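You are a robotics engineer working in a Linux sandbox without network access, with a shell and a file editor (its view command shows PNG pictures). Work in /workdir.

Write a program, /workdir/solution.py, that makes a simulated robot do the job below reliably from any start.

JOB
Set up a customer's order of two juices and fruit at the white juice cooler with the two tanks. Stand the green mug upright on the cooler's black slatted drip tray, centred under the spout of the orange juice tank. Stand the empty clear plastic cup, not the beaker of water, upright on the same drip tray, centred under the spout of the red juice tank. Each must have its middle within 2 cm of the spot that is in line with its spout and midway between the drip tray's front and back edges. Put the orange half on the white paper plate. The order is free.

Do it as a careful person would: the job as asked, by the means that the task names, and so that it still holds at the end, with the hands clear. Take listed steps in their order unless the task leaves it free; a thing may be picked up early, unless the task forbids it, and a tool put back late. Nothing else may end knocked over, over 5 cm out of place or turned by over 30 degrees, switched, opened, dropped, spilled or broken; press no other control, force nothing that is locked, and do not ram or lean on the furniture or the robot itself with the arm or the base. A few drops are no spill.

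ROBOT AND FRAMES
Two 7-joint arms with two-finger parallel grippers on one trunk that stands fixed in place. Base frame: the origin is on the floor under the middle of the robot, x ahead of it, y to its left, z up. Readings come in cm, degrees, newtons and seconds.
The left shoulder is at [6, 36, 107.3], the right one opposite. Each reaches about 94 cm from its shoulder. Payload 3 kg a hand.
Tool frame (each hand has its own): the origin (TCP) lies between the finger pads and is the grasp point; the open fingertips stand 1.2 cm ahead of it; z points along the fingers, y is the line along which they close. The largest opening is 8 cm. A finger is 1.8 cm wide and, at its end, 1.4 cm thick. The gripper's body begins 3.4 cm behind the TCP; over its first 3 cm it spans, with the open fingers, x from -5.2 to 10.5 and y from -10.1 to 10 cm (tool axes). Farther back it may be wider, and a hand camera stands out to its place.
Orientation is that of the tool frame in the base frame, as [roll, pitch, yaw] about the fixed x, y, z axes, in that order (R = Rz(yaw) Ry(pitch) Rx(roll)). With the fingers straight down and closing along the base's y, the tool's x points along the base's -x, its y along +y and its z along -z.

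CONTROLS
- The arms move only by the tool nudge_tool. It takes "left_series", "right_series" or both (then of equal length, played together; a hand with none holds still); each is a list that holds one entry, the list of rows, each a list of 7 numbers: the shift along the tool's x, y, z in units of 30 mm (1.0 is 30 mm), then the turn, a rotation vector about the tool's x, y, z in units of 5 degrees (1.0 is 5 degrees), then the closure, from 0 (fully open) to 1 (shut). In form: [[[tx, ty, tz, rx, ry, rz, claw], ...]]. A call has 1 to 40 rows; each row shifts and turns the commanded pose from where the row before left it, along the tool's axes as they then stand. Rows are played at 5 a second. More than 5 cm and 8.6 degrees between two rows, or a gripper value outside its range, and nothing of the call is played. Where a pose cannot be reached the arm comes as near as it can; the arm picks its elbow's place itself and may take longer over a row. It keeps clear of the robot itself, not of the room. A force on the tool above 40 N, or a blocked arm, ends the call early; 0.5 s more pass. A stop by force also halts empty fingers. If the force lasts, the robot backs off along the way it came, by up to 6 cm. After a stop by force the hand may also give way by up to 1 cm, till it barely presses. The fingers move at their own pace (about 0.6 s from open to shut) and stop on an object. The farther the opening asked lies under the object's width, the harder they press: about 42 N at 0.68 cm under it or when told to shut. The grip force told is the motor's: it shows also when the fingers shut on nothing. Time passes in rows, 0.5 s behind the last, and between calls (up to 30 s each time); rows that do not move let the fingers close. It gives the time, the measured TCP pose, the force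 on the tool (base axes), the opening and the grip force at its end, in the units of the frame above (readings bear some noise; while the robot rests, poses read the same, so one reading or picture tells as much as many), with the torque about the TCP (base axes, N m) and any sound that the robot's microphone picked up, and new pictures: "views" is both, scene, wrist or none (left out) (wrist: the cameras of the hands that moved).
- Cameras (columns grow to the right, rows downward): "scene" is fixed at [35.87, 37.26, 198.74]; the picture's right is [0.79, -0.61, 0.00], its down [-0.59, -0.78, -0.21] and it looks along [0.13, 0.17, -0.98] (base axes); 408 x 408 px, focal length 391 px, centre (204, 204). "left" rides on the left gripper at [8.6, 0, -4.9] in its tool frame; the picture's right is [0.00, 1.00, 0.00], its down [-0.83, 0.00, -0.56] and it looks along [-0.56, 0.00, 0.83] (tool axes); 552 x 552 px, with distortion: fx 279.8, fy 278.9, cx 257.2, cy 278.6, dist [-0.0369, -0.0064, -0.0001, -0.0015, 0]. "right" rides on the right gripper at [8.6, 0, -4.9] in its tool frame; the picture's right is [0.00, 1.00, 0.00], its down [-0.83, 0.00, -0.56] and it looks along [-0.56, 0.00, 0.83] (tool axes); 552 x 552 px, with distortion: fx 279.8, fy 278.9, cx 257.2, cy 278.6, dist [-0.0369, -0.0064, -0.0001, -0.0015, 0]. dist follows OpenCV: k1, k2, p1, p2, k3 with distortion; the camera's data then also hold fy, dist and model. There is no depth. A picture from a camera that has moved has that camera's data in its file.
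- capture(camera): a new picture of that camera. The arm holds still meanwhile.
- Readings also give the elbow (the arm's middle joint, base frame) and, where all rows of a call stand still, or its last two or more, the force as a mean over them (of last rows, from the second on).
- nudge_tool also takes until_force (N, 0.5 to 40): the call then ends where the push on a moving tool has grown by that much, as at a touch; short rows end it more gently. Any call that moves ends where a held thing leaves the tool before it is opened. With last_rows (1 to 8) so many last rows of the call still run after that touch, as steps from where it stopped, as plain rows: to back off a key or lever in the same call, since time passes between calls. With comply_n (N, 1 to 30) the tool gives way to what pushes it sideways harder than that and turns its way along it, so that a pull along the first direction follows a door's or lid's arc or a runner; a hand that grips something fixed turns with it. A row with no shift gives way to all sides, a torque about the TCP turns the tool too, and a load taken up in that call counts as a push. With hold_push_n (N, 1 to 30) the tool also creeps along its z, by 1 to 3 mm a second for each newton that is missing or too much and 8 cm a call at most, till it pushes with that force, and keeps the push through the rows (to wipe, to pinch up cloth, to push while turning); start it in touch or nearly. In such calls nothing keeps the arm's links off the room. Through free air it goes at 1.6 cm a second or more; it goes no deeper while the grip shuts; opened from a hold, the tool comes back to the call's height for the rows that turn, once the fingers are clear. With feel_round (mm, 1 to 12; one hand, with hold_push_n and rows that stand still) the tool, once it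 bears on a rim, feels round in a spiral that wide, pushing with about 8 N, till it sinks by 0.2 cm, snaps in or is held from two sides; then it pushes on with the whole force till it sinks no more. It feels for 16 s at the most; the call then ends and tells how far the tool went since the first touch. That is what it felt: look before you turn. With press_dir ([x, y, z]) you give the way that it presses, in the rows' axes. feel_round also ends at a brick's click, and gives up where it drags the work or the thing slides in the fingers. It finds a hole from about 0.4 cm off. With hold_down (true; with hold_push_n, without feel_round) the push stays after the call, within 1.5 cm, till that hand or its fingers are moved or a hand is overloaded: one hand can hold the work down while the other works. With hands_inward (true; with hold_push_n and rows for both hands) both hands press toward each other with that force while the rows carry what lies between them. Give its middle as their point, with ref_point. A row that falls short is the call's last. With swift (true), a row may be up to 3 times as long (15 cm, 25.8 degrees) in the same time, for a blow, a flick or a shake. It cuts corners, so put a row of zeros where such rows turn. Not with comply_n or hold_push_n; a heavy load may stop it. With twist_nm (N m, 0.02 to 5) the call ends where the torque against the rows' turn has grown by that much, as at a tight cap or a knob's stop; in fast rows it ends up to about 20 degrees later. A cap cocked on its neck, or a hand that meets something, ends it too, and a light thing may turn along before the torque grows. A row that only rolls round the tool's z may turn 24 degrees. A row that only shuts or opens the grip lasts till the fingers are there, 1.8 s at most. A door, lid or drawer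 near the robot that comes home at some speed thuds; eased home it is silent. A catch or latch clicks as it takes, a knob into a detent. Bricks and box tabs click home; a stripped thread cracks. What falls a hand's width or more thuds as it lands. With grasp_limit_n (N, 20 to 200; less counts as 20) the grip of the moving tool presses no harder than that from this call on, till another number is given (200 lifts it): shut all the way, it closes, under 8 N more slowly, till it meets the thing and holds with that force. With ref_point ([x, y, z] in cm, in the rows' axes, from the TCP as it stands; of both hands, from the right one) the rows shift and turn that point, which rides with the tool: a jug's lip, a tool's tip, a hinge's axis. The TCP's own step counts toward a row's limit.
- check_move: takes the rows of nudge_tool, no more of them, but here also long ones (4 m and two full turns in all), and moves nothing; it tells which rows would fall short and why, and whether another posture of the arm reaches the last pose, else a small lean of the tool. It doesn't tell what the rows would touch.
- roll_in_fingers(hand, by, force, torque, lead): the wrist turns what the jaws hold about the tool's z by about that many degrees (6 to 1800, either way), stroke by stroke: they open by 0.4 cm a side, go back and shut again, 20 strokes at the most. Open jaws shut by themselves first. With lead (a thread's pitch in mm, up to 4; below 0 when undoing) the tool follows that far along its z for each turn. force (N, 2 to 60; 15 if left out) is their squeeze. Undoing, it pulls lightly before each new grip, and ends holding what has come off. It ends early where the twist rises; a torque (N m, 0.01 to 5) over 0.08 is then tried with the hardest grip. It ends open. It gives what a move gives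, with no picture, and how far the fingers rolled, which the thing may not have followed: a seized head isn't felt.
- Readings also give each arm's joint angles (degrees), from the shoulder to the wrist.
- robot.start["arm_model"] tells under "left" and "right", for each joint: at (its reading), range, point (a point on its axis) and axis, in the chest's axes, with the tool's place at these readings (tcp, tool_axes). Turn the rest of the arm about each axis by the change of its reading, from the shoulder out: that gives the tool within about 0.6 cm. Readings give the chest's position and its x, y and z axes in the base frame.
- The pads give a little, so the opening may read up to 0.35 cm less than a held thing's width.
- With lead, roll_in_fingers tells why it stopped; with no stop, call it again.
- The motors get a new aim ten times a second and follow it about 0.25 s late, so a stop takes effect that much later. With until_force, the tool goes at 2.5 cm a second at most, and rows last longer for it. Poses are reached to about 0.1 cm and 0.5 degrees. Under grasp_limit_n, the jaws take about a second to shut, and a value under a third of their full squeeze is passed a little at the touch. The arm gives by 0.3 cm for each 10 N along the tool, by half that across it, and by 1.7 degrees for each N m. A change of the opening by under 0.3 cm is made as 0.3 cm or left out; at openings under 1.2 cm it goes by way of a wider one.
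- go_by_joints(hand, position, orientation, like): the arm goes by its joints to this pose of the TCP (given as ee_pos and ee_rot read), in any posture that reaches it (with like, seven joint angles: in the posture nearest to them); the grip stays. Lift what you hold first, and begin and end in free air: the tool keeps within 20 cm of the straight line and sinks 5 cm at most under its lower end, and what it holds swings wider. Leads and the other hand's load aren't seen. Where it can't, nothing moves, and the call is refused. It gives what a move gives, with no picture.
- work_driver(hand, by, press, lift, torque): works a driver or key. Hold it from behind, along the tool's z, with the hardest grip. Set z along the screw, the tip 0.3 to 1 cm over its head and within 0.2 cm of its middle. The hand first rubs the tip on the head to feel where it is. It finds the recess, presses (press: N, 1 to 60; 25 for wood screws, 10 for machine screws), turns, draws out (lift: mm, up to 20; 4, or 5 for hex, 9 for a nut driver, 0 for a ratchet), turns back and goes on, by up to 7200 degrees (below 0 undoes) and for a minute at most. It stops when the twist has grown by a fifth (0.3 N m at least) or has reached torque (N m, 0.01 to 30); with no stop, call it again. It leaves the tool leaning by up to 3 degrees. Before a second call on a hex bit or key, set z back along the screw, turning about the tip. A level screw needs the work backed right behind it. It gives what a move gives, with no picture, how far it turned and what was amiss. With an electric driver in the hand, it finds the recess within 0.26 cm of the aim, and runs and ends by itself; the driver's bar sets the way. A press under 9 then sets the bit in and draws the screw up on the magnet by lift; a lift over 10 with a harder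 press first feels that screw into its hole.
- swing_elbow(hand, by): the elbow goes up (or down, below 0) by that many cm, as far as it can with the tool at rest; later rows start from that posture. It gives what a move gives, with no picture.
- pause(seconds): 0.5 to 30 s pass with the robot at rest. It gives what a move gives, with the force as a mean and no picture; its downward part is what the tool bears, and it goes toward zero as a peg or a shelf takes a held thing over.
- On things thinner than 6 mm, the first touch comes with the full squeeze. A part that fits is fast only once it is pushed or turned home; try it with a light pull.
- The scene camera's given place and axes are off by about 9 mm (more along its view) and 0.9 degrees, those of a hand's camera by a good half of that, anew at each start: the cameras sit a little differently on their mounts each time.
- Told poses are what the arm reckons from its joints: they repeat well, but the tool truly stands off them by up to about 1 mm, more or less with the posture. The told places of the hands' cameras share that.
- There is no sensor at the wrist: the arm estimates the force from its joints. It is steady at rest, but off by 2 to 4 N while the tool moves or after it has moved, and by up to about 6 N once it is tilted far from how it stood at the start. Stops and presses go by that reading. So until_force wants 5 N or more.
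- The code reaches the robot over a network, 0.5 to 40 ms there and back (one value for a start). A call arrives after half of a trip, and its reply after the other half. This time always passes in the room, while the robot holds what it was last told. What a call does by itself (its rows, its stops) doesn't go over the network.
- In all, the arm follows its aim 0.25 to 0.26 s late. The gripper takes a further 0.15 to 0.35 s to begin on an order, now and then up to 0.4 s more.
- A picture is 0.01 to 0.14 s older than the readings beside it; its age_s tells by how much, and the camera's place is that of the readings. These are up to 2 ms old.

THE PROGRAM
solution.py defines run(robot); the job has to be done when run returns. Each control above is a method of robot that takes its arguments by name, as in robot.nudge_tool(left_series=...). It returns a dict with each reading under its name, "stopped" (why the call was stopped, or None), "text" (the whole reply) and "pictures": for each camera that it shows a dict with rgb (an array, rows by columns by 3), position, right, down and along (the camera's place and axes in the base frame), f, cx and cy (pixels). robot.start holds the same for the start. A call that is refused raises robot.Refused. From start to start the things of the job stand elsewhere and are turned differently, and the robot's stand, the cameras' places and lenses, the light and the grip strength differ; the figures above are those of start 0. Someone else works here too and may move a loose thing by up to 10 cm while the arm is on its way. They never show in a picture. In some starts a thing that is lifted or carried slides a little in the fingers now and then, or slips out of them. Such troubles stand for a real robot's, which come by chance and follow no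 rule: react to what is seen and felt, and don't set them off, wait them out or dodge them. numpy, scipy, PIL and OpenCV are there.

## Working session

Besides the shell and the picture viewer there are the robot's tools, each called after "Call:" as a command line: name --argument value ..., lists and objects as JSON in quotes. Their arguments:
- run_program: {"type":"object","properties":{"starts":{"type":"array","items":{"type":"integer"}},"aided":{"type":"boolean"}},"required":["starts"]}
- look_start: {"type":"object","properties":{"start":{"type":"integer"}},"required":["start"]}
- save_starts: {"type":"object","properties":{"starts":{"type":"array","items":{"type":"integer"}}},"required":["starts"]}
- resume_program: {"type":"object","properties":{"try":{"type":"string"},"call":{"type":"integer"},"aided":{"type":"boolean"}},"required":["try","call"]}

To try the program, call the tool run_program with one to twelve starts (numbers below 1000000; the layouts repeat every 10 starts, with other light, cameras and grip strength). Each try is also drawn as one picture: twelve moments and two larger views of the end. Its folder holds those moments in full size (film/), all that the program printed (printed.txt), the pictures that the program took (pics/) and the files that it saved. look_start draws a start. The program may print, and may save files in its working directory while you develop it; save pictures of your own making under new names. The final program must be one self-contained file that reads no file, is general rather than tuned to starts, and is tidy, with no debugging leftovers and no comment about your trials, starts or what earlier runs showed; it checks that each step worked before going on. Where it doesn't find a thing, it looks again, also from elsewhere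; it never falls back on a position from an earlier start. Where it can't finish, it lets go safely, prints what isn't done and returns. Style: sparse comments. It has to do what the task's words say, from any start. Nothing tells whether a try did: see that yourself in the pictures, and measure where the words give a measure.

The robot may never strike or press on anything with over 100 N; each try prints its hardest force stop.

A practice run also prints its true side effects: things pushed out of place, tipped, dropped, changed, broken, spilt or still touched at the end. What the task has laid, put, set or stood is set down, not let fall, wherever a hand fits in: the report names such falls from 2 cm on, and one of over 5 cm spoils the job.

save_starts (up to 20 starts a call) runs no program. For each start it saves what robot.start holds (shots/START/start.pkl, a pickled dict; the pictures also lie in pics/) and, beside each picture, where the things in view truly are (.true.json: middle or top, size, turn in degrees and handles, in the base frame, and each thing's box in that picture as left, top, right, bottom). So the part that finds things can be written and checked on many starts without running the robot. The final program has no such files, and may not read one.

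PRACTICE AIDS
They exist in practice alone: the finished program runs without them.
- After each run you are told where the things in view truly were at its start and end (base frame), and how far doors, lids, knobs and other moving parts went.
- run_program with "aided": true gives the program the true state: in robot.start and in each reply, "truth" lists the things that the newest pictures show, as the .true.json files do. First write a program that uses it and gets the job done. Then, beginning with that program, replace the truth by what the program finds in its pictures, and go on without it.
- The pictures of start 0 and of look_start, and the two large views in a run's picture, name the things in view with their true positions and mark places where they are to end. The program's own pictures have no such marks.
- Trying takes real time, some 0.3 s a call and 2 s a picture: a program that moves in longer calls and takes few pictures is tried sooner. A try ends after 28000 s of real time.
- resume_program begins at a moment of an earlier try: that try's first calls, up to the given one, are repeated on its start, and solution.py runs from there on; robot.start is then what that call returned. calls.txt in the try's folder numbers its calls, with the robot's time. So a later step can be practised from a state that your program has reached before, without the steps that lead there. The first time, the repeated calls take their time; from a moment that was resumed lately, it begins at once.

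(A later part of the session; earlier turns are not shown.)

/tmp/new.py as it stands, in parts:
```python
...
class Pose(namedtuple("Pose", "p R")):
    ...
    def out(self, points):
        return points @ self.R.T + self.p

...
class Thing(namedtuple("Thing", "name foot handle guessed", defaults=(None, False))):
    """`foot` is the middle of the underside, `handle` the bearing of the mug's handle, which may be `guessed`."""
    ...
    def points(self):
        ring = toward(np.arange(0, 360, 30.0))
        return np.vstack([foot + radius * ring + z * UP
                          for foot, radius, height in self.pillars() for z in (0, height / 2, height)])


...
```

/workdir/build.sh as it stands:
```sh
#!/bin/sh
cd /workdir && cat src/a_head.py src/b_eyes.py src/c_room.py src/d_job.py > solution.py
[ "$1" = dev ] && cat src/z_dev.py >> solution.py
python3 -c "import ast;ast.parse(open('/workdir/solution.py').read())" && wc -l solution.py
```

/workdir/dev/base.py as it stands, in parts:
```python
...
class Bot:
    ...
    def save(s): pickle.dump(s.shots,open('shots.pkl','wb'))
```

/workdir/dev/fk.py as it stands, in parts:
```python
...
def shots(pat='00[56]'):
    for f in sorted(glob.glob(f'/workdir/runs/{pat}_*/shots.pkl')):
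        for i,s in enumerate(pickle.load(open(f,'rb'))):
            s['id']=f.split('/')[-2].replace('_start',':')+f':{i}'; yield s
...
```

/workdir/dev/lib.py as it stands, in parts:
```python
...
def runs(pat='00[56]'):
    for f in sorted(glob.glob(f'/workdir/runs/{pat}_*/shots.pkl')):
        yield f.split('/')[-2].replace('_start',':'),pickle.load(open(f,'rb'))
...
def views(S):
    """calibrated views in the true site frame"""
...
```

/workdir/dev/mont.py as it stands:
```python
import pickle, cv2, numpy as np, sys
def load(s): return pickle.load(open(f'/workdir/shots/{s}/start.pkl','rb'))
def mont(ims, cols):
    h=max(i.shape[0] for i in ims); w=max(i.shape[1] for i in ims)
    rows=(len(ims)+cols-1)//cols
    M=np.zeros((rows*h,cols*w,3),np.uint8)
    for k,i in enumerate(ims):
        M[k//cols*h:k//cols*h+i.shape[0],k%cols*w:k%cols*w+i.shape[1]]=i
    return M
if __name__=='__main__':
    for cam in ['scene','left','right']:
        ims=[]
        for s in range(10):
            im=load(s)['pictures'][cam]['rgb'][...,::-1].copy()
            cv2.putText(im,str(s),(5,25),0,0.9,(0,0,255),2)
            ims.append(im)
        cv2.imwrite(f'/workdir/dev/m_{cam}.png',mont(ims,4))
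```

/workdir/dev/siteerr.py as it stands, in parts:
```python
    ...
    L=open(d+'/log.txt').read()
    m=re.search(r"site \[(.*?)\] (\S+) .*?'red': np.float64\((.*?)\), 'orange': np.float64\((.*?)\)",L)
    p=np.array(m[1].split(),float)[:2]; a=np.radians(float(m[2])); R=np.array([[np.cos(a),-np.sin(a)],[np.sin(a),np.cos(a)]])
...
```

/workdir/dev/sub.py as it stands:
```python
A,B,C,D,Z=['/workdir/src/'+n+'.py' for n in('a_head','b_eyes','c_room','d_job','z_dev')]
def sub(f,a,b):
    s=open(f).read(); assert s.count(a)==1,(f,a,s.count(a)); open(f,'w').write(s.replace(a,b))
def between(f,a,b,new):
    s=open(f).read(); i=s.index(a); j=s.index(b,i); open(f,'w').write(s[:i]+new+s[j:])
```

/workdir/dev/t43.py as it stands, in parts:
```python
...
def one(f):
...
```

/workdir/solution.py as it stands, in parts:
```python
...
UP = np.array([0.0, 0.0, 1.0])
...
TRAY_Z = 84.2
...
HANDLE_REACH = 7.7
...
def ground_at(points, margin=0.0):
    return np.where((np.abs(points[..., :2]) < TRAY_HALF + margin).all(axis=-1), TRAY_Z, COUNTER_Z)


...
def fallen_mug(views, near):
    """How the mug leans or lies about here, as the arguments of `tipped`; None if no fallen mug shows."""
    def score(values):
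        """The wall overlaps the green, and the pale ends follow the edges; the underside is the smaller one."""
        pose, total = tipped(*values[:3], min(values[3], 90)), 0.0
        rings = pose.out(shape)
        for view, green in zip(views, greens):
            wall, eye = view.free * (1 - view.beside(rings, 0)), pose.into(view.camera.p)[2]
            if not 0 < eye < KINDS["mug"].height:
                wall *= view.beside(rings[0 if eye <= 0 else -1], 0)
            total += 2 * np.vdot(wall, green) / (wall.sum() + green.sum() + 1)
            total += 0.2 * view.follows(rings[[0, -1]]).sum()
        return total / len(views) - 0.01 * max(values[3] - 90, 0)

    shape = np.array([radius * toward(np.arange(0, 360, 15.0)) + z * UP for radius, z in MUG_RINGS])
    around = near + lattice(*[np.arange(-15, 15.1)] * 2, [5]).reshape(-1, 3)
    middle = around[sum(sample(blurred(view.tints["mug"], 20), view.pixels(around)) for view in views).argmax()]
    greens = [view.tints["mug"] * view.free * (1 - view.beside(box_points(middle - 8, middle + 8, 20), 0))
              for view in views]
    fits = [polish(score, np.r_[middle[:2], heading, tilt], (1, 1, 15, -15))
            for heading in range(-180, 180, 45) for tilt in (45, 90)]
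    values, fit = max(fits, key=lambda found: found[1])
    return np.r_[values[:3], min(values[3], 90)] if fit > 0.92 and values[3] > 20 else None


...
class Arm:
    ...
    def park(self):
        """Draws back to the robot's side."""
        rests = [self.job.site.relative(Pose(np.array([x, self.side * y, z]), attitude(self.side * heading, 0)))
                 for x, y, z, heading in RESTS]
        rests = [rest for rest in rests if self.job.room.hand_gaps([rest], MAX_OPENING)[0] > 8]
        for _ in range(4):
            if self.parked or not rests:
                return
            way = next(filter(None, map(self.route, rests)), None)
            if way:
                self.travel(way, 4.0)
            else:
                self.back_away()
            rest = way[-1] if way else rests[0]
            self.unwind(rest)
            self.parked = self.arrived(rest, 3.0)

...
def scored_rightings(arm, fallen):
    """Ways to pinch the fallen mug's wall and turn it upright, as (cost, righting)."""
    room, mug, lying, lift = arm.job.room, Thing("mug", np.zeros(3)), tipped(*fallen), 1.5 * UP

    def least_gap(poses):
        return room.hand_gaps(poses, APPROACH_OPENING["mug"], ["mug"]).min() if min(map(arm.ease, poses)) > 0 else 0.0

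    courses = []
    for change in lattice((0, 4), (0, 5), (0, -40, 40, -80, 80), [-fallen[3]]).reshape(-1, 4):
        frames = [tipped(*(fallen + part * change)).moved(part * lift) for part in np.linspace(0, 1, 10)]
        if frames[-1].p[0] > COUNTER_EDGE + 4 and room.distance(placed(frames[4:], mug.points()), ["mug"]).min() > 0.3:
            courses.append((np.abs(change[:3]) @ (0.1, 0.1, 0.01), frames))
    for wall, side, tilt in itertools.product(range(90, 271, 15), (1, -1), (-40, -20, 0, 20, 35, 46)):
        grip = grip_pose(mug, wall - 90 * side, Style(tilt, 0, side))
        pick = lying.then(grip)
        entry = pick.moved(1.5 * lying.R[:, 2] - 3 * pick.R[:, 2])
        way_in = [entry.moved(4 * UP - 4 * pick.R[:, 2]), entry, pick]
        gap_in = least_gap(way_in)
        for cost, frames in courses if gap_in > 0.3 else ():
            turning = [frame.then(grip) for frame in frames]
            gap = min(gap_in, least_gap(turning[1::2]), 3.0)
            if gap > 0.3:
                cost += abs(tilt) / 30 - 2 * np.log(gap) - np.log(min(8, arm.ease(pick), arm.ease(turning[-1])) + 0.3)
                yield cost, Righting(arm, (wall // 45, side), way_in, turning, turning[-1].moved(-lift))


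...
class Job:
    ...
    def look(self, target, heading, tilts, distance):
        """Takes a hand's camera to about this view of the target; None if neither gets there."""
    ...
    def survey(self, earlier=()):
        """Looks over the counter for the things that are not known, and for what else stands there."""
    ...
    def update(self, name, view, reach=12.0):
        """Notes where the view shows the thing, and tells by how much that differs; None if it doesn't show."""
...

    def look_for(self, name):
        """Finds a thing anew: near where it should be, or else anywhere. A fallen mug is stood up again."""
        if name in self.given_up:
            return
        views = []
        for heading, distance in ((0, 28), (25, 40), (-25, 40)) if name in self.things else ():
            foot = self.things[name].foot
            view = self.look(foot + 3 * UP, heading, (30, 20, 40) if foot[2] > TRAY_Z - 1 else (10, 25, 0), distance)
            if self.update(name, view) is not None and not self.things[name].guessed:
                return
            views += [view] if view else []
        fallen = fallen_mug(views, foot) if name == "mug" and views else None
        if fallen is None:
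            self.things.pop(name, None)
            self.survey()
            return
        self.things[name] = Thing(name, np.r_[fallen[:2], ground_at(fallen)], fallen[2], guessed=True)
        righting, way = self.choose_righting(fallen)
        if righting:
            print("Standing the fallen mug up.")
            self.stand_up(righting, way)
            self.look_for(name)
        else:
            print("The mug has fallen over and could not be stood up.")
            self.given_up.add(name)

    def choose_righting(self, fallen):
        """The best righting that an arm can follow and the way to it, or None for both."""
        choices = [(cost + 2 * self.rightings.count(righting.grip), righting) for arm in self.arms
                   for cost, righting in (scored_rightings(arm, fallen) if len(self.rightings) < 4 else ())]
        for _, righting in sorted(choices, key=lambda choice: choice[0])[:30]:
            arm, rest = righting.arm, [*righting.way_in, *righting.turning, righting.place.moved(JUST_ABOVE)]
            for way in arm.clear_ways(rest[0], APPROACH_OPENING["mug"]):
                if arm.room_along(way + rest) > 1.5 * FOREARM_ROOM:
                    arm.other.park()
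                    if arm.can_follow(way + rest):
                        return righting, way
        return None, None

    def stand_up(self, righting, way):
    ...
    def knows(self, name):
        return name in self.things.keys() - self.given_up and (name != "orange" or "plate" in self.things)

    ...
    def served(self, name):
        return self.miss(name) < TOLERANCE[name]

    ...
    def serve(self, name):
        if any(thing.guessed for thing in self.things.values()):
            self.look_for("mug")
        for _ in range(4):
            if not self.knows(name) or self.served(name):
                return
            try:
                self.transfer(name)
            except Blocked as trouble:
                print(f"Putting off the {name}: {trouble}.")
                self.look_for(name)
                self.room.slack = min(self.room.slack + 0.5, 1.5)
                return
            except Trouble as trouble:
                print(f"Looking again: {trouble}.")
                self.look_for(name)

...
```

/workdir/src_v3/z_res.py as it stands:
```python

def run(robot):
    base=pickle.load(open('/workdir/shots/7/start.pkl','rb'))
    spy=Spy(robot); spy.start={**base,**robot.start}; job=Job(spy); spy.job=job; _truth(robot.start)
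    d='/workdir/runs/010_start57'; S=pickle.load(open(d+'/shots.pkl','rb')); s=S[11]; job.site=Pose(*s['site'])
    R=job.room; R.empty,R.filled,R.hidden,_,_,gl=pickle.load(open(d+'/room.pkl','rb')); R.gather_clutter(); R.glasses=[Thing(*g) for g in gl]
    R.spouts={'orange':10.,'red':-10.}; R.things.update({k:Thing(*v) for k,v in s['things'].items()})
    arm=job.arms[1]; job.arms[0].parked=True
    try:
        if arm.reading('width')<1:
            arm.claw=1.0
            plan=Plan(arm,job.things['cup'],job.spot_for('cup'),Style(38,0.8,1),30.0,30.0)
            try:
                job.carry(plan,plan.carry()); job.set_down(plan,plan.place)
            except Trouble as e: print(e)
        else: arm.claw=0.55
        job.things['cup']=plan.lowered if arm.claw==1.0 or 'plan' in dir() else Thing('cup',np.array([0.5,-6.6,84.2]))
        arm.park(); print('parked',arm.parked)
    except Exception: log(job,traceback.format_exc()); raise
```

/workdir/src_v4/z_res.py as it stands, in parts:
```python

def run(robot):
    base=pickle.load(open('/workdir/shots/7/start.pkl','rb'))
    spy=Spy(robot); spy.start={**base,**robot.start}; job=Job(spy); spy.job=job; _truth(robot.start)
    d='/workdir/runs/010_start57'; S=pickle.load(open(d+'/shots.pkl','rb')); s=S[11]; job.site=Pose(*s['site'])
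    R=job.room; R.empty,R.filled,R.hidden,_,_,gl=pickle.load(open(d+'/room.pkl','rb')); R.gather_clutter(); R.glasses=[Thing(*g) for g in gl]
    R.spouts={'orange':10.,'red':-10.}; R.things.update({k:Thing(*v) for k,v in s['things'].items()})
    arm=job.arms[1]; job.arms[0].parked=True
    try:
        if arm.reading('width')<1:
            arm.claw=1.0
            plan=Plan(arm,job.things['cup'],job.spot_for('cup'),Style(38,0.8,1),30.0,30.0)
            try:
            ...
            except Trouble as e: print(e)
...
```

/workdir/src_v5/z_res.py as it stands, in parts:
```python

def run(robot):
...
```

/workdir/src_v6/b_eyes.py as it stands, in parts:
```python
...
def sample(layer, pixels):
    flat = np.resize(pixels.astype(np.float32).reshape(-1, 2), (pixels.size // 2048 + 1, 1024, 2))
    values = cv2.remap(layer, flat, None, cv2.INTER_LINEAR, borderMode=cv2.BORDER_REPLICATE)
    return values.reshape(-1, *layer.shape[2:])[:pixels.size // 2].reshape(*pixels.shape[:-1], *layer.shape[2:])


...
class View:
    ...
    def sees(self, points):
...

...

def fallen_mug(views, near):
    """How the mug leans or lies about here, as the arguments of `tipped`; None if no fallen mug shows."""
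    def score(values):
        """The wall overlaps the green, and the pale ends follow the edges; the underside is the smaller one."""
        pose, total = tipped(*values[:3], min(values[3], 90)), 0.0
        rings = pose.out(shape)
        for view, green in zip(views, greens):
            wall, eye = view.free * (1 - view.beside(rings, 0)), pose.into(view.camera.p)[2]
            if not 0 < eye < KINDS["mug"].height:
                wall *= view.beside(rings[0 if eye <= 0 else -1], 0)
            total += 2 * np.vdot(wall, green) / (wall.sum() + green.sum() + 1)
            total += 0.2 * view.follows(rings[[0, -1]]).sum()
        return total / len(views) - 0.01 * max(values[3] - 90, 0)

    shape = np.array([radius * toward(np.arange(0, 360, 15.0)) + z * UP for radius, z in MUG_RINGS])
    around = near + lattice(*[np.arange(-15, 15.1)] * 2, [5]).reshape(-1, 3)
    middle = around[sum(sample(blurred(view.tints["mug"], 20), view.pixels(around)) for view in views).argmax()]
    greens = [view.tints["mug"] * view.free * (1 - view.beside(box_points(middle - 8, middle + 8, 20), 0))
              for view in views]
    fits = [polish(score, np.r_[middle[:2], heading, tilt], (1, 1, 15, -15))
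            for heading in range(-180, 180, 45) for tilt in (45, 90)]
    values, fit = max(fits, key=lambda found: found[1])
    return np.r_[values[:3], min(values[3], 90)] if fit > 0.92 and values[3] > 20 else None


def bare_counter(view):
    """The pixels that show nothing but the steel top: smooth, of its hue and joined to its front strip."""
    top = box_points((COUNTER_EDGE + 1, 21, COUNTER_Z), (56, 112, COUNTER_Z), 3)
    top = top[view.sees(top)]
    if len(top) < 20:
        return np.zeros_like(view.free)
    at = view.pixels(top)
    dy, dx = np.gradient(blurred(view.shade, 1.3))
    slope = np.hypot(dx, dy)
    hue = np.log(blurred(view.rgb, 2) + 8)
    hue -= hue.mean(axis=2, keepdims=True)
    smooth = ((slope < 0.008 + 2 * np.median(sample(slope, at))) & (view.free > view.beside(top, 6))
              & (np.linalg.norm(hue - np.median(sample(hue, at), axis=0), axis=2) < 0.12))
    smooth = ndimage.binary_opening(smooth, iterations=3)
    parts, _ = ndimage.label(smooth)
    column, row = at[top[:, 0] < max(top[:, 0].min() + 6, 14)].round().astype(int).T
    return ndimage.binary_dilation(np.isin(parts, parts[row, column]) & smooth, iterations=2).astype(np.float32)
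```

```bash
cd /workdir && awk '$2>=116 && $2<=122' runs/027_start217/calls.txt; echo; awk '$2>=113 && $2<=119' runs/027_start215/calls.txt; echo; awk '$2>=120 && $2<=126' runs/027_start219/calls.txt; sed -i "s#^RES_DIR, .*#RES_DIR, RES_VIEW, LAY, GOAL, TIP = '/workdir/runs/027_start217', 12, -30., (0.,38.), 51#" src/z_res.py && ./build.sh dev && cat src/z_res.py >> solution.py
```

```text
60 118.3 s nudge_tool
61 119.8 s nudge_tool
62 120.9 s nudge_tool

59 114.3 s nudge_tool
60 116.8 s nudge_tool
61 117.9 s nudge_tool

72 120.1 s nudge_tool
73 120.1 s capture
74 123.0 s nudge_tool
75 124.5 s nudge_tool
76 125.6 s nudge_tool
1688 solution.py
```

Call:
resume_program --try "027_start217" --call 61 --aided true

```text
start 217: the program ran to its end; ended at 288 s after 115 calls; force stops 0; side effects: none; picture: runs/041_start217/film.png
truly, at the start (base frame, cm): mug middle [42.1, 6.4, 84.7], turned -90.0 degrees; left juice cooler drip tray top [46.5, -27.0, 84.2], turned -90.0 degrees; clear drink cup middle [45.8, -11.7, 84.8], turned 173.0 degrees; right juice cooler drip tray top [46.5, -47.0, 84.2], turned -90.0 degrees; orange half middle [73.3, 24.0, 81.7], turned 27.0 degrees; paper plate middle [57.7, 41.7, 80.9], turned 98.0 degrees; left juice cooler paddle middle [50.6, -27.0, 103.6], turned to -0.0 degrees (shut 0.0, open 22.0); kettle lid middle [87.1, 3.5, 101.5], turned to -0.0 degrees (shut 0.0, open 82.0); right juice cooler paddle middle [50.6, -47.0, 103.6], turned to -0.0 degrees (shut 0.0, open 22.0); kettle middle [87.0, 0.7, 91.4], turned -90.0 degrees; kettle switch middle [77.3, -1.7, 83.8], turned to 0.0 degrees (shut 0.0, open 14.0); water beaker middle [90.0, 32.0, 86.0], turned -90.0 degrees; kettle base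 middle [87.0, 3.8, 81.1], turned -90.0 degrees; teaspoon middle [71.0, -7.0, 80.7], turned -180.0 degrees
truly, at the end (base frame, cm): mug middle [47.0, -27.6, 88.9], turned -70.0 degrees; left juice cooler drip tray top [46.5, -27.0, 84.2], turned -90.0 degrees; clear drink cup middle [46.8, -47.1, 89.0], turned 173.0 degrees; right juice cooler drip tray top [46.5, -47.0, 84.2], turned -90.0 degrees; orange half middle [73.3, 24.0, 81.7], turned 27.0 degrees; paper plate middle [57.7, 41.7, 80.9], turned 98.0 degrees; right juice cooler paddle middle [50.6, -47.0, 103.6], turned to -0.0 degrees (shut 0.0, open 22.0); sponge middle [48.0, 65.0, 81.6]; bun steamer door middle [69.9, 69.3, 94.9], turned to 0.0 degrees (shut 0.0, open 110.0)
truly, parts that move: left juice cooler paddle turns from 0 (shut) to 22 (open) degrees: -0 at the start, -0 to -0 on the way, -0 at the end; kettle lid turns from 0 (shut) to 82 (open) degrees: -0 at the start, -0 to -0 on the way, -0 at the end; right juice cooler paddle turns from 0 (shut) to 22 (open) degrees: -0 at the start, -0 to -0 on the way, -0 at the end; kettle switch turns from 0 (shut) to 14 (open) degrees: 0 at the start, 0 to 0 on the way, 0 at the end; bun steamer door turns from 0 (shut) to 110 (open) degrees: 0 at the start, 0 to 0 on the way, 0 at the end; bun steamer power switch turns from -24 (shut) to 24 (open) degrees: -24 at the start, -24 to -24 on the way, -24 at the end
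None
Standing the fallen mug up.
Done: the cup is under the red juice's spout.
Done: the mug is under the orange juice's spout.
Not done: the orange is not on the plate.
```

```bash
cd /workdir; d=$(ls -d runs/* | tail -1); echo $d; grep -v "rows ->.*\]  $" $d/log.txt | grep -v "look(\|UNWIND\|check " | cut -c1-190 | head -30; sed -i "s#^RES_DIR, .*#RES_DIR, RES_VIEW, LAY, GOAL, TIP = '/workdir/runs/027_start215', 12, 100., (1.,27.), 51#" src/z_res.py && ./build.sh dev && cat src/z_res.py >> solution.py
```

```text
runs/041_start217
[128/249]       SWING left 8.8 [-59.8, -49.0, 102.7, 129.6, 38.1, 47.8, 29.5] -> [-76.0, -22.9, 119.2, 131.7, -0.3, 39.6, 56.0] dz 8.1 
[130/256]       SWING left 1.8 [-82.3, -26.5, 124.1, 123.1, 3.9, 53.0, 49.3] -> [-100.3, -19.3, 142.7, 122.7, -8.3, 53.8, 57.9] dz 1.5 
[138/273]       POSTURE off 4 gap -1.0 q [-103.  -35.  136.   86.    5.   96.   37.] pred [-106.  -33.  140.   86.    2.   95.   39.] True
[141/282]   update(mug, view0) -> None now [ 0. 38. 80.] h -90.0 miss 28.31 TRUE [ 6.44 37.29 76.9 ] h -116 tilt 89
[142/287]   update(mug, view1) -> None now [ 0. 38. 80.] h -90.0 miss 28.31 TRUE [ 6.44 37.29 76.9 ] h -116 tilt 89
[145/294]   update(mug, view2) -> None now [ 0. 38. 80.] h -90.0 miss 28.31 TRUE [ 6.44 37.29 76.9 ] h -116 tilt 89
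[162/342]   choose_righting([  6.2  37.  -26.7  90. ]) -> (<R right (2, 1) [10.6 38.7 83.8] z [-0.62  0.31 -0.72] -> [ 7.8 40.1 87.9]>, (P[-22.  -30.8 118. ], P[-22.    2.5 118. ], P[-22.   
[191/410]       POSTURE off 1 gap 2.0 q [-73. -44.  84. 113.  64. 118.  27.] pred [-73. -43.  85. 113.  64. 117.  27.] True
[192/413]       POSTURE off 0 gap 2.2 q [-81. -45.  92. 108.  65. 117.  26.] pred [-81. -46.  91. 108.  65. 117.  25.] True
[193/417]       POSTURE off 1 gap 2.4 q [-97. -51. 102.  97.  69. 117.  24.] pred [-97. -51. 103.  97.  68. 117.  24.] True
[196/424]       POSTURE off 0 gap 2.2 q [-119.  -63.  114.   74.   75.  118.   27.] pred [-119.  -63.  113.   74.   75.  118.   26.] True
[198/428]       POSTURE off 1 gap 1.6 q [-127.  -68.  117.   62.   78.  118.   30.] pred [-126.  -67.  117.   63.   78.  118.   29.] True
[215/473]       POSTURE off 14 gap 10.9 q [-61. -84. 102. 117.  57.  40.  48.] pred [-59. -98.  96. 116.  71.  51.  42.] True
[215/479]       right 10 rows -> [ 7.8 40.1 88.3] w 0.66 F [0.5, 0.1, -3.6] stopped in row 8 (right hand): touch 
[217/481]       right 5 rows -> [ 7.8 40.  88.3] w 0.66 F [0.5, 1.2, -3.8] stopped in row 2 (right hand): touch 
[218/481]   lower -> 0.40
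[222/490]   stand_up(<R right (2, 1) [10.6 38.7 83.8] z [-0.62  0.31 -0.72] -> [ 7.8 40.1 87.9]>, (P[-22.  -30.8 118. ], P[-22.    2.5 118. ], P[-22.   35.8 118. ], P[16.3 35.8 92.8])) -> No
[224/496]     update(mug, view4) -> 0.15 now [ 6.36 37.01 80.  ] h -85.0 miss 28.06 TRUE [ 6.37 37.08 80.  ] h -86 tilt 0
[224/496]   look_for(mug) -> None
[224/496] look_for(mug) -> None
[234/527]     choose(mug) -> (<left mug [ 6.4 37.  80. ] h -85.0 (30, 1, False) 15.0->30.0>, (P[ -5.5  72.5 108.4], P[ 3.5 39.9 98.9]))
[240/548]     update(mug, view5) -> 0.10 now [ 6.31 36.92 80.  ] h -85.0 miss 27.97 TRUE [ 6.37 37.08 80.  ] h -86 tilt 0
[244/558]   approach(mug) -> <left mug [ 6.3 36.9 80. ] h -85.0 (30, 1, False) 15.0->30.0>
[248/567]   pick_up(<left mug [ 6.3 36.9 80. ] h -85.0 (30, 1, False) 15.0->30.0>) -> None
[259/594]   carry(<left mug [ 6.3 36.9 80. ] h -85.0 (30, 1, False) 15.0->30.0>, [20]) -> None
[259/601]       left 13 rows -> [-2.  14.  92.3] w 0.58 F [0.3, 1.0, -2.4] stopped in row 11 (left hand): touch 
[262/601]   lower -> 0.23
[265/606]   let_go(<left mug [ 6.3 36.9 80. ] h -85.0 (30, 1, False) 15.0->30.0>) -> None
[265/607]   update(mug, view7, 5.00) -> 0.83 now [ 0.24 11.5  84.2 ] h -75.0 miss 1.52 TRUE [-0.18 11.38 84.2 ] h -70 tilt 0
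[265/607] transfer(mug) -> None
1688 solution.py
```

Call:
resume_program --try "027_start215" --call 60 --aided true

```text
start 215: the program ran to its end; ended at 172 s after 53 calls; force stops 0; side effects: none; picture: runs/042_start215/film.png
truly, at the start (base frame, cm): mug middle [59.8, 13.0, 84.7], turned -90.0 degrees; left juice cooler drip tray top [56.5, -17.0, 84.2], turned -90.0 degrees; clear drink cup middle [55.4, -2.0, 84.8], turned -103.0 degrees; right juice cooler drip tray top [56.5, -37.0, 84.2], turned -90.0 degrees; orange half middle [94.7, 28.6, 81.7], turned 113.0 degrees; paper plate middle [64.3, 47.7, 80.9], turned 129.0 degrees; left juice cooler paddle middle [60.5, -17.0, 103.6], turned to -0.0 degrees (shut 0.0, open 22.0); right juice cooler paddle middle [60.5, -37.0, 103.6], turned to -0.0 degrees (shut 0.0, open 22.0); kettle lid middle [97.1, 13.5, 101.5], turned to -0.0 degrees (shut 0.0, open 82.0); teaspoon middle [81.0, 3.0, 80.7], turned -180.0 degrees; kettle switch middle [87.3, 8.3, 83.8], turned to 0.0 degrees (shut 0.0, open 14.0); kettle middle [97.0, 10.7, 91.4], turned -90.0 degrees
truly, at the end (base frame, cm): mug middle [58.2, -3.9, 85.9], turned -89.0 degrees; left juice cooler drip tray top [56.5, -17.0, 84.2], turned -90.0 degrees; clear drink cup middle [56.6, -37.0, 89.0], turned -106.0 degrees; right juice cooler drip tray top [56.5, -37.0, 84.2], turned -90.0 degrees; orange half middle [94.7, 28.6, 81.7], turned 113.0 degrees; paper plate middle [64.3, 47.7, 80.9], turned 129.0 degrees; right juice cooler paddle middle [60.5, -37.0, 103.6], turned to -0.0 degrees (shut 0.0, open 22.0)
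truly, parts that move: left juice cooler paddle turns from 0 (shut) to 22 (open) degrees: -0 at the start, -0 to -0 on the way, -0 at the end; right juice cooler paddle turns from 0 (shut) to 22 (open) degrees: -0 at the start, -0 to -0 on the way, -0 at the end; kettle lid turns from 0 (shut) to 82 (open) degrees: -0 at the start, -0 to -0 on the way, -0 at the end; kettle switch turns from 0 (shut) to 14 (open) degrees: 0 at the start, 0 to 0 on the way, 0 at the end; bun steamer power switch turns from -24 (shut) to 24 (open) degrees: -24 at the start, -24 to -24 on the way, -24 at the end; bun steamer door turns from 0 (shut) to 110 (open) degrees: 0 at the start, 0 to 0 on the way, 0 at the end
None
Looking again: the mug is not where it was.
Looking again: the mug is not where it was.
Looking again: the mug is not where it was.
Looking again: the mug is not where it was.
Done: the cup is under the red juice's spout.
Not done: the mug is not under the orange juice's spout.
Not done: the orange is not on the plate.
```

```bash
cd /workdir; d=$(ls -d runs/* | tail -1); echo $d; grep -v "rows ->.*\]  $" $d/log.txt | grep -v "look(\|UNWIND\|check " | cut -c1-190 | head -30; sed -i "s#^RES_DIR, .*#RES_DIR, RES_VIEW, LAY, GOAL, TIP = '/workdir/runs/027_start219', 17, -75., (2.,39.), 51#" src/z_res.py && ./build.sh dev && cat src/z_res.py >> solution.py
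```

```text
runs/042_start215
[117/208]       SWING left -4.8 [-102.8, -28.4, 128.4, 140.3, 15.4, 0.3, 33.0] -> [-89.6, -41.2, 120.3, 134.1, 64.6, 10.6, -4.4] dz -4.4 
[133/238]   update(mug, view0) -> None now [ 1. 27. 80.] h -95.0 miss 17.54 TRUE [ 1.86 25.03 79.6 ] h -89 tilt 16
[135/243]   update(mug, view1) -> 1.12 now [ 1.9  26.32 80.  ] h -75.0 miss 16.96 TRUE [ 1.86 25.03 79.6 ] h -89 tilt 16
[135/243] look_for(mug) -> None
[135/246]     choose(mug) -> (<left mug [ 1.9 26.3 80. ] h -75.0 (30, -1, False) -45.0->-30.0>, (P[ -6.1  23.5 106.1], P[-2.  25.3 98.9]))
[140/256]     update(mug, view2) -> None now [ 1.9  26.32 80.  ] h -75.0 miss 16.96 TRUE [ 1.86 25.03 79.6 ] h -89 tilt 16
[140/256]   approach(mug) TROUBLE the mug is not where it was
[140/256] transfer(mug) TROUBLE the mug is not where it was
[143/262]   update(mug, view3) -> 0.30 now [ 1.86 26.02 80.  ] h -90.0 miss 16.67 TRUE [ 1.86 25.03 79.6 ] h -89 tilt 16
[143/262] look_for(mug) -> None
[143/265]     choose(mug) -> (<left mug [ 1.9 26.  80. ] h -90.0 (30, 1, False) -15.0->15.0>, (P[ -1.6  28.1 101. ], P[ 0.8 29.9 98.9]))
[147/272]     update(mug, view4) -> None now [ 1.86 26.02 80.  ] h -90.0 miss 16.67 TRUE [ 1.86 25.03 79.6 ] h -89 tilt 16
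[147/272]   approach(mug) TROUBLE the mug is not where it was
[147/272] transfer(mug) TROUBLE the mug is not where it was
[149/277]   update(mug, view5) -> 0.03 now [ 1.88 26.   80.  ] h -90.0 miss 16.65 TRUE [ 1.86 25.03 79.6 ] h -89 tilt 16
[149/277] look_for(mug) -> None
[149/280]     choose(mug) -> (<left mug [ 1.9 26.  80. ] h -90.0 (30, 1, False) -15.0->15.0>, (P[ -1.6  27.9 101. ], P[ 0.9 29.9 98.9]))
[152/287]     update(mug, view6) -> None now [ 1.88 26.   80.  ] h -90.0 miss 16.65 TRUE [ 1.86 25.03 79.6 ] h -89 tilt 16
[152/287]   approach(mug) TROUBLE the mug is not where it was
[152/287] transfer(mug) TROUBLE the mug is not where it was
[154/292]   update(mug, view7) -> None now [ 1.88 26.   80.  ] h -90.0 miss 16.65 TRUE [ 1.86 25.03 79.6 ] h -89 tilt 16
[156/297]   update(mug, view8) -> 0.32 now [ 1.87 26.32 80.  ] h -75.0 miss 16.96 TRUE [ 1.86 25.03 79.6 ] h -89 tilt 16
[156/297] look_for(mug) -> None
[156/301]     choose(mug) -> (<left mug [ 1.9 26.3 80. ] h -75.0 (30, -1, False) -45.0->-30.0>, (P[ -5.8  23.  106.1], P[-2.  25.3 98.9]))
[161/311]     update(mug, view9) -> None now [ 1.87 26.32 80.  ] h -75.0 miss 16.96 TRUE [ 1.86 25.03 79.6 ] h -89 tilt 16
[161/311]   approach(mug) TROUBLE the mug is not where it was
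[161/311] transfer(mug) TROUBLE the mug is not where it was
[164/319]   update(mug, view10) -> None now [ 1.87 26.32 80.  ] h -75.0 miss 16.96 TRUE [ 1.86 25.03 79.6 ] h -89 tilt 16
[166/324]   update(mug, view11) -> 0.11 now [ 1.82 26.42 80.  ] h -75.0 miss 17.05 TRUE [ 1.86 25.03 79.6 ] h -89 tilt 16
[166/324] look_for(mug) -> None
1688 solution.py
```

Call:
resume_program --try "027_start219" --call 75 --aided true

```text
start 219: the program crashed; ended at 138 s after 9 calls; force stops 0; side effects: tea mug tipped; picture: runs/043_start219/film.png
truly, at the start (base frame, cm): mug middle [68.8, 29.1, 84.7], turned -90.0 degrees; left juice cooler drip tray top [66.5, -12.0, 84.2], turned -90.0 degrees; clear drink cup middle [68.7, 3.1, 84.8], turned 11.0 degrees; right juice cooler drip tray top [66.5, -32.0, 84.2], turned -90.0 degrees; orange half middle [90.5, 45.5, 81.7], turned -124.0 degrees; paper plate middle [75.1, 48.6, 80.9], turned -88.0 degrees; left juice cooler paddle middle [70.6, -12.0, 103.6], turned to -0.0 degrees (shut 0.0, open 22.0); right juice cooler paddle middle [70.6, -32.0, 103.6], turned to -0.0 degrees (shut 0.0, open 22.0)
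truly, at the end (base frame, cm): mug middle [71.6, 11.7, 83.1], turned -156.0 degrees; left juice cooler drip tray top [66.5, -12.0, 84.2], turned -90.0 degrees; clear drink cup middle [66.8, -32.4, 89.0], turned 56.0 degrees; right juice cooler drip tray top [66.5, -32.0, 84.2], turned -90.0 degrees; orange half middle [90.5, 45.5, 81.7], turned -124.0 degrees; paper plate middle [75.1, 48.6, 80.9], turned -88.0 degrees; teaspoon middle [91.0, 8.0, 80.7], turned -180.0 degrees; kettle switch middle [97.3, 13.3, 83.8], turned to 0.0 degrees (shut 0.0, open 14.0); kettle lid middle [107.0, 18.5, 101.5], turned to -0.0 degrees (shut 0.0, open 82.0); kettle middle [107.0, 15.7, 91.4], turned -90.0 degrees; kettle base middle [107.0, 18.8, 81.1], turned -90.0 degrees; right juice cooler paddle middle [70.6, -32.0, 103.6], turned to -0.0 degrees (shut 0.0, open 22.0)
truly, parts that move: left juice cooler paddle turns from 0 (shut) to 22 (open) degrees: -0 at the start, -0 to -0 on the way, -0 at the end; right juice cooler paddle turns from 0 (shut) to 22 (open) degrees: -0 at the start, -0 to -0 on the way, -0 at the end; kettle lid turns from 0 (shut) to 82 (open) degrees: -0 at the start, -0 to -0 on the way, -0 at the end; kettle switch turns from 0 (shut) to 14 (open) degrees: 0 at the start, 0 to 0 on the way, 0 at the end; bun steamer power switch turns from -24 (shut) to 24 (open) degrees: -24 at the start, -24 to -24 on the way, -24 at the end; bun steamer door turns from 0 (shut) to 110 (open) degrees: 0 at the start, 0 to 0 on the way, 0 at the end
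None
Traceback (most recent call last):
  File "solution.py", line 1701, in run
    job.look_for('mug'); job.serve('mug'); job.finish()
    ~~~~~~~~~~~~^^^^^^^
  File "solution.py", line 1635, in g
    try: r=f(job,*a,**k)
           ~^^^^^^^^^^^^
  File "solution.py", line 1318, in look_for
    view = self.look(foot + 3 * UP, heading, (30, 20, 40) if foot[2] > TRAY_Z - 1 else (10, 25, 0), distance)
  File "solution.py", line 1635, in g
    try: r=f(job,*a,**k)
           ~^^^^^^^^^^^^
  File "solution.py", line 1253, in look
    arm.go(way, within=3.0)
    ~~~~~~^^^^^^^^^^^^^^^^^
  File "solution.py", line 922, in go
    raise Trouble(f"the {self.hand} hand did not get there ({stopped or 'out of reach'})")
<run_path>.Trouble: the left hand did not get there (stopped in row 2 (left hand): the arm was blocked; the commanded pose is now the measured one)
```

```bash
cd /workdir; cp final_v6.py solution.py; d=$(ls -d runs/* | tail -1); echo $d; grep -v "rows ->.*\]  $" $d/log.txt | grep -v "look(\|UNWIND\|check " | cut -c1-190 | head -30
```

```text
runs/043_start219
[133/227]       left 10 rows -> [ 1.3 34.4 98.9] w 3.61 F [0.5, -1.4, 0.3] stopped in row 10 (left hand): the arm was blocked (hand on something outside); the commanded pose is now the measu
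[136/234]       left 10 rows -> [-0.  34.6 98.3] w 3.61 F [1.6, -2.4, 1.0] stopped in row 2 (left hand): the arm was blocked; the commanded pose is now the measured one 
[138/234] look_for(mug) TROUBLE the left hand did not get there (stopped in row 2 (left hand): the arm was blocked; the commanded pose is now the measured one)
[138/234] Traceback (most recent call last):
  File "solution.py", line 1701, in run
    job.look_for('mug'); job.serve('mug'); job.finish()
    ~~~~~~~~~~~~^^^^^^^
  File "solution.py", line 1635, in g
    try: r=f(job,*a,**k)
           ~^^^^^^^^^^^^
  File "solution.py", line 1318, in look_for
  File "solution.py", line 1635, in g
    try: r=f(job,*a,**k)
           ~^^^^^^^^^^^^
  File "solution.py", line 1253, in look
    arm.go(way, within=3.0)
    ~~~~~~^^^^^^^^^^^^^^^^^
  File "solution.py", line 922, in go
    raise Trouble(f"the {self.hand} hand did not get there ({stopped or 'out of reach'})")
<run_path>.Trouble: the left hand did not get there (stopped in row 2 (left hand): the arm was blocked; the commanded pose is now the measured one)
```

```bash
cd /workdir && md5sum solution.py final_v6.py && cd dev && sed -n 12,40p lib.py && cat > t51.py <<'E'
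from lib import *
from PIL import Image
S=pickle.load(open('/workdir/runs/042_start215/shots.pkl','rb'))
im=Image.new('RGB',(552*3,552))
for i in range(3): im.paste(Image.fromarray(S[i]['pic']['rgb']),(552*i,0))
im.save('/tmp/a.png')
E
python3 t51.py
```

```text
b4c7d891b2d4a89b88e584ab29273536  solution.py
b4c7d891b2d4a89b88e584ab29273536  final_v6.py
    fix={}
    for h in HANDS:
        c=[camera_fix(View(s['pic'],I0),hand_pose(s['st'],h),s['st'][h+'_width']) for s in S if s['cam']==h and s['st'][h+'_width']>7.7][:3]
        fix[h]=max(c,key=lambda e:e[1])[0]
    out=[]
    for s in S:
        F=Pose(*s['site']); v=View(s['pic'],F); v.tag=s['tag']; v.s=s; v.cam=s['cam']
        if s['cam']!='scene':
            v.camera=v.camera.then(fix[s['cam']]); v.hand=F.relative(hand_pose(s['st'],s['cam'])); v.mask_hand(v.hand,s['st'][s['cam']+'_width'])
        out.append(v)
    return out
NAMES={'mug':'mug','cup':'clear drink cup','orange':'orange half','plate':'paper plate'}
def truth(v,name):
    t=v.s['truth'][NAMES[name]]; F=Pose(*v.s['site'])
    c=F.into(np.array(t['centre'])); c[2]=t['foot_top_z'][0]
    if name!='mug': return Thing(name,c)
    h=t['yaw']-bearing(F.R[:,0]); return Thing(name,c-1.9*toward(h),h)
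def bgr(v): return np.ascontiguousarray(v.rgb[...,::-1].astype(np.uint8))
```

View /tmp/a.png

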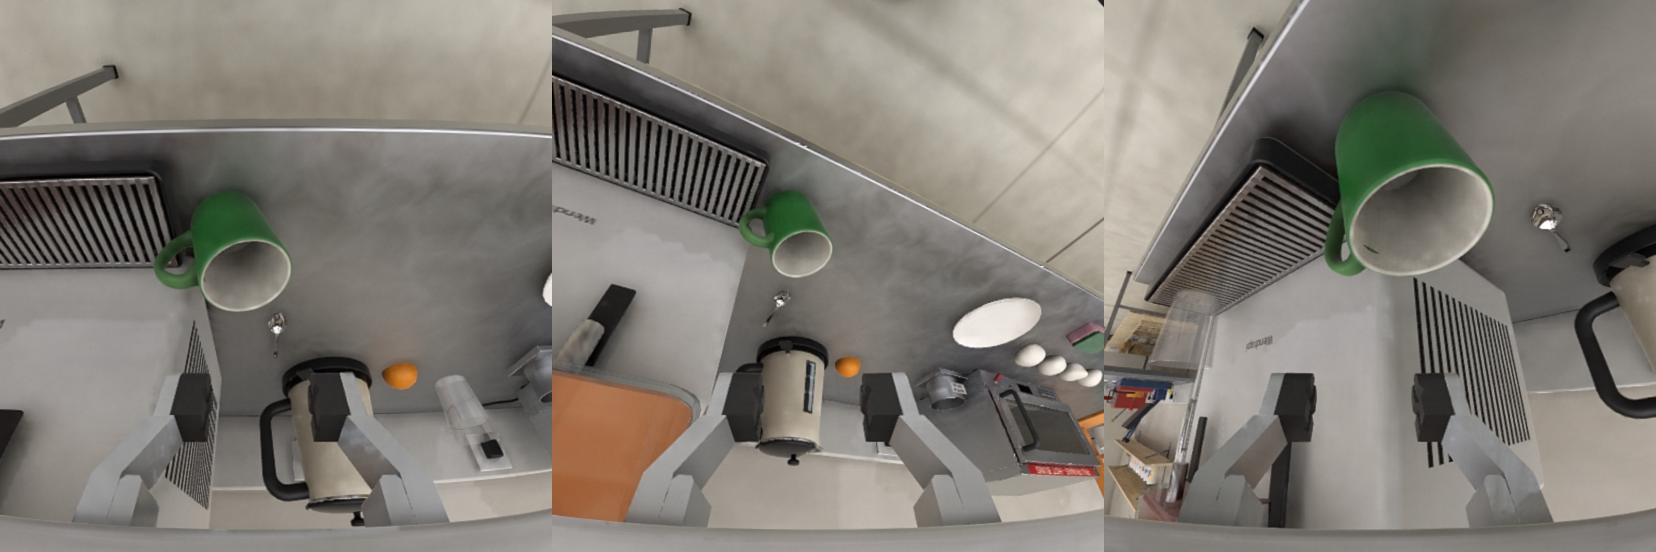

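```bash
cd /workdir/dev && cat > t52.py <<'E'
from lib import *
src=open('/workdir/src/b_eyes.py').read(); i=src.index('def fallen_mug'); j=src.index('def bare_counter')
exec(src[i:j].replace('def fallen_mug','def raw').replace("return np.r_[values[:3], min(values[3], 90)] if fit > 0.92 and values[3] > 20 else None","return values.round(1),round(fit,2)"))
if sys.argv[1]=='a':
    S0=pickle.load(open('/workdir/runs/027_start215/shots.pkl','rb')); S=pickle.load(open('/workdir/runs/042_start215/shots.pkl','rb'))
    V=views(S0+S)[len(S0):]; near=np.array([2,26,80.])
    for k in range(5): print(k,raw([V[k]],near),flush=True)
    print('0,1',raw(V[:2],near)); print('0,1,3',raw([V[0],V[1],V[3]],near),flush=True)
for name,S in list(runs('027'))[(0 if sys.argv[1]=='a' else 5):(5 if sys.argv[1]=='a' else 12)]:
    V=views(S); foot=S[-1]['things']['mug'][1]; out=[]
    out.append(('tray',raw([V[-1]],foot)))
    A=[v for v in V if v.tag.startswith('approach mug')]
    if A: out.append(('hover',raw([A[0]],A[0].s['things']['mug'][1])))
    sv=[v for v in V if v.tag.startswith('survey')]; f=A[0].s['things']['mug'][1]; sv=[v for v in sv if v.sees(Thing('mug',f).points()).all()][:3]
    if sv: out.append((f'survey{len(sv)}',raw(sv,f)))
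    print(name,out,flush=True)
E
export OMP_NUM_THREADS=1 OPENBLAS_NUM_THREADS=1; (timeout 560 python3 t52.py a > /tmp/o1 2>&1 &  timeout 560 python3 t52.py b > /tmp/o2 2>&1; wait); cat /tmp/o1 /tmp/o2 | sed 's/array//g; s/np.float64//g; s/np.float32//g'
```

```text
0 (([ 1.2, 24.8, 90.6, 16.4]), (1.11))
1 (([  1.2,  24.9, 101.4,  16.7]), (1.14))
2 (([  1.3,  25.3, -87.8, -13.4]), (1.16))
3 (([ 0.9, 24.9, 84.2, 16.6]), (1.09))
4 (([ 1.4, 25.2, 99.7, 12.1]), (1.11))
0,1 (([ 1.3, 24.9, 94. , 15.7]), (1.12))
0,1,3 (([ 1.3, 24.9, 93.9, 15.9]), (1.11))
027:210 [('tray', (([-0.3, 11.1, 11.2,  1.1]), (1.13))), ('hover', (([ 11.1,  35.7, -81.2,   0.9]), (1.1))), ('survey2', (([11.1, 35.5, 38.2,  1.2]), (0.93)))]
027:211 [('tray', (([-0.3, 11.4, 17.1,  1.4]), (1.12))), ('hover', (([-5.3, 56.8, 25.9,  3.1]), (1.1))), ('survey2', (([  -5. ,   57. , -273.8,    1.9]), (0.97)))]
027:212 [('tray', (([ -0.3,  11. , 104. ,  -1.7]), (1.12))), ('hover', (([   8.6,   39.9, -127.3,   -0.5]), (1.11))), ('survey1', (([  8.5,  39.9, -79. ,   0.6]), (1.09)))]
027:213 [('tray', (([ -0.5,  10.8, -52.6,   0.6]), (1.16))), ('hover', (([ 11.6,  32.2, -72.4,   2. ]), (1.14))), ('survey2', (([ 11.5,  32.1, -43.1,   1.1]), (1.08)))]
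027:214 [('tray', (([-0.9, 10.7, -0.1,  1.2]), (1.16))), ('hover', (([ 10.8,  28.2, -49.3,   1.9]), (1.21))), ('survey1', (([ 10.9,  27.6, -21. ,   1.5]), (1.17)))]
027:215 [('tray', (([-2.8, 12. , 82.8, 57.9]), (0.96))), ('hover', (([ 3. , 41.8,  7.1,  2.3]), (1.14))), ('survey1', (([ 2.7, 39.5, 87.3, 29.3]), (0.76)))]
027:216 [('tray', (([-0.5, 11. , 30.4,  2.1]), (1.11))), ('hover', (([10.8, 45.9, 30.2,  2. ]), (1.12))), ('survey3', (([11.2, 46. , -8.8,  1.1]), (1.16)))]
027:217 [('tray', (([  -0.4,   11.3, -217.2,   -1.3]), (1.15))), ('hover', (([ -5.1,  44.2, -61.7,  39.9]), (0.91))), ('survey1', (([-4.8, 44.2, 87.1, 16.1]), (0.74)))]
027:218 [('tray', (([-0.6, 10.9, 17.3,  1.6]), (1.12))), ('hover', (([ 11.8,  38. , -91.1,  -0.3]), (1.13))), ('survey3', (([ 11.9,  38. , 118.6,  -0.5]), (1.03)))]
027:219 [('tray', (([-2. , 10. , 39.8,  8.9]), (1.02))), ('hover', (([ 1.5, 52.4, 73.6,  4.1]), (1.08))), ('survey2', (([ 1.5, 52.9, 44.1,  1.1]), (1.09)))]
027:221 [('tray', (([  -0.2,   11. , -213. ,   -0.6]), (1.14))), ('hover', (([-4.5, 56.8, 50.4,  2.8]), (1.11))), ('survey2', (([  -4.4,   57.1, -186.9,    1. ]), (0.98)))]
027:224 [('tray', (([  -0.6,   10.8, -208.4,   -1. ]), (1.17))), ('hover', (([ 11. ,  27.9, 126.6,  -2.2]), (1.24))), ('survey1', (([ 11.1,  27.6, -40.2,   1.2]), (1.18)))]
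```

```bash
cd /workdir/dev && python3 - <<'E'
from sub import *
sub(B,'''            for heading in range(-180, 180, 45) for tilt in (45, 90)]
    values, fit = max(fits, key=lambda found: found[1])
    return np.r_[values[:3], min(values[3], 90)] if fit > 0.92 and values[3] > 20 else None
''','''            for heading, tilt in [(0, 8), (90, 8), *itertools.product(range(-180, 180, 45), (45, 90))]]
    (x, y, heading, tilt), fit = max(fits, key=lambda found: found[1])
    return np.array([x, y, heading + 180 * (tilt < 0), min(abs(tilt), 90)]) if fit > 0.92 and abs(tilt) > 10 else None
''')
sub(D,'''            courses.append((np.abs(change[:3]) @ (0.1, 0.1, 0.01), frames))
''','''            cramped = max(HANDLE_REACH - room.distance(frames[-1].p[None] + UP, ["mug"])[0], 0)
            courses.append((np.abs(change[:3]) @ (0.1, 0.1, 0.01) + cramped, frames))
''')
between(D,'    def look_for(self','    def choose_righting(','''    def look_for(self, name, may_lean=False):
        """Finds a thing anew: near where it should be, or else anywhere. A leaning mug can pass for an upright one."""
        if name in self.given_up:
            return
        views, seen = [], False
        for heading, distance in ((0, 28), (25, 40), (-25, 40)) if name in self.things else ():
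            foot = self.things[name].foot
            view = self.look(foot + 3 * UP, heading, (30, 20, 40) if foot[2] > TRAY_Z - 1 else (10, 25, 0), distance)
            seen |= self.update(name, view) is not None and not self.things[name].guessed
            if seen and not may_lean:
                return
            views += [view] if view else []
        fallen = fallen_mug(views, foot) if name == "mug" and views else None
        if fallen is not None:
            self.recover_mug(fallen)
        elif not seen:
            self.things.pop(name, None)
            self.survey()

    def recover_mug(self, fallen):
        self.things["mug"] = Thing("mug", np.r_[fallen[:2], ground_at(fallen)], fallen[2], guessed=True)
        righting, way = self.choose_righting(fallen)
        if righting:
            print("Standing the fallen mug up.")
            self.stand_up(righting, way)
            self.look_for("mug")
        else:
            print("The mug has fallen over and could not be stood up.")
            self.given_up.add("mug")

''')
sub(D,'''        for _ in range(4):
            if not self.knows(name) or self.served(name):''','''        for attempt in range(4):
            if not self.knows(name) or self.served(name):''')
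sub(D,'''                print(f"Looking again: {trouble}.")
                self.look_for(name)''','''                print(f"Looking again: {trouble}.")
                self.look_for(name, may_lean=name == "mug" and attempt > 0)''')
sub(D,'''                print(f"Putting off the {name}: {trouble}.")
                self.look_for(name)''','''                print(f"Putting off the {name}: {trouble}.")
                self.look_for(name, may_lean=name == "mug")''')
E
cd .. && awk 'length>120' src/[a-d]_*.py; sed -i "s#^RES_DIR, .*#RES_DIR, RES_VIEW, LAY, GOAL, TIP = '/workdir/runs/027_start215', 12, 100., (1.,27.), 51#" src/z_res.py && ./build.sh dev && cat src/z_res.py >> solution.py
```

```text
1693 solution.py
```

Call:
resume_program --try "027_start215" --call 60 --aided true

```text
start 215: the program ran to its end; ended at 276 s after 104 calls; force stops 0; side effects: none; picture: runs/044_start215/film.png
truly, at the start (base frame, cm): mug middle [59.8, 13.0, 84.7], turned -90.0 degrees; left juice cooler drip tray top [56.5, -17.0, 84.2], turned -90.0 degrees; clear drink cup middle [55.4, -2.0, 84.8], turned -103.0 degrees; right juice cooler drip tray top [56.5, -37.0, 84.2], turned -90.0 degrees; orange half middle [94.7, 28.6, 81.7], turned 113.0 degrees; paper plate middle [64.3, 47.7, 80.9], turned 129.0 degrees; left juice cooler paddle middle [60.5, -17.0, 103.6], turned to -0.0 degrees (shut 0.0, open 22.0); right juice cooler paddle middle [60.5, -37.0, 103.6], turned to -0.0 degrees (shut 0.0, open 22.0); kettle lid middle [97.1, 13.5, 101.5], turned to -0.0 degrees (shut 0.0, open 82.0); teaspoon middle [81.0, 3.0, 80.7], turned -180.0 degrees; kettle switch middle [87.3, 8.3, 83.8], turned to 0.0 degrees (shut 0.0, open 14.0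); kettle middle [97.0, 10.7, 91.4], turned -90.0 degrees
truly, at the end (base frame, cm): mug middle [56.9, -17.5, 88.9], turned -60.0 degrees; left juice cooler drip tray top [56.5, -17.0, 84.2], turned -90.0 degrees; clear drink cup middle [56.6, -37.0, 89.0], turned -106.0 degrees; right juice cooler drip tray top [56.5, -37.0, 84.2], turned -90.0 degrees; orange half middle [94.7, 28.6, 81.7], turned 113.0 degrees; paper plate middle [64.3, 47.7, 80.9], turned 129.0 degrees; right juice cooler paddle middle [60.5, -37.0, 103.6], turned to -0.0 degrees (shut 0.0, open 22.0)
truly, parts that move: left juice cooler paddle turns from 0 (shut) to 22 (open) degrees: -0 at the start, -0 to -0 on the way, -0 at the end; right juice cooler paddle turns from 0 (shut) to 22 (open) degrees: -0 at the start, -0 to -0 on the way, -0 at the end; kettle lid turns from 0 (shut) to 82 (open) degrees: -0 at the start, -0 to -0 on the way, -0 at the end; kettle switch turns from 0 (shut) to 14 (open) degrees: 0 at the start, 0 to 0 on the way, 0 at the end
None
Looking again: the mug is not where it was.
Looking again: the mug is not where it was.
Standing the fallen mug up.
Looking again: the mug slipped out of the fingers.
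Done: the cup is under the red juice's spout.
Done: the mug is under the orange juice's spout.
Not done: the orange is not on the plate.
```

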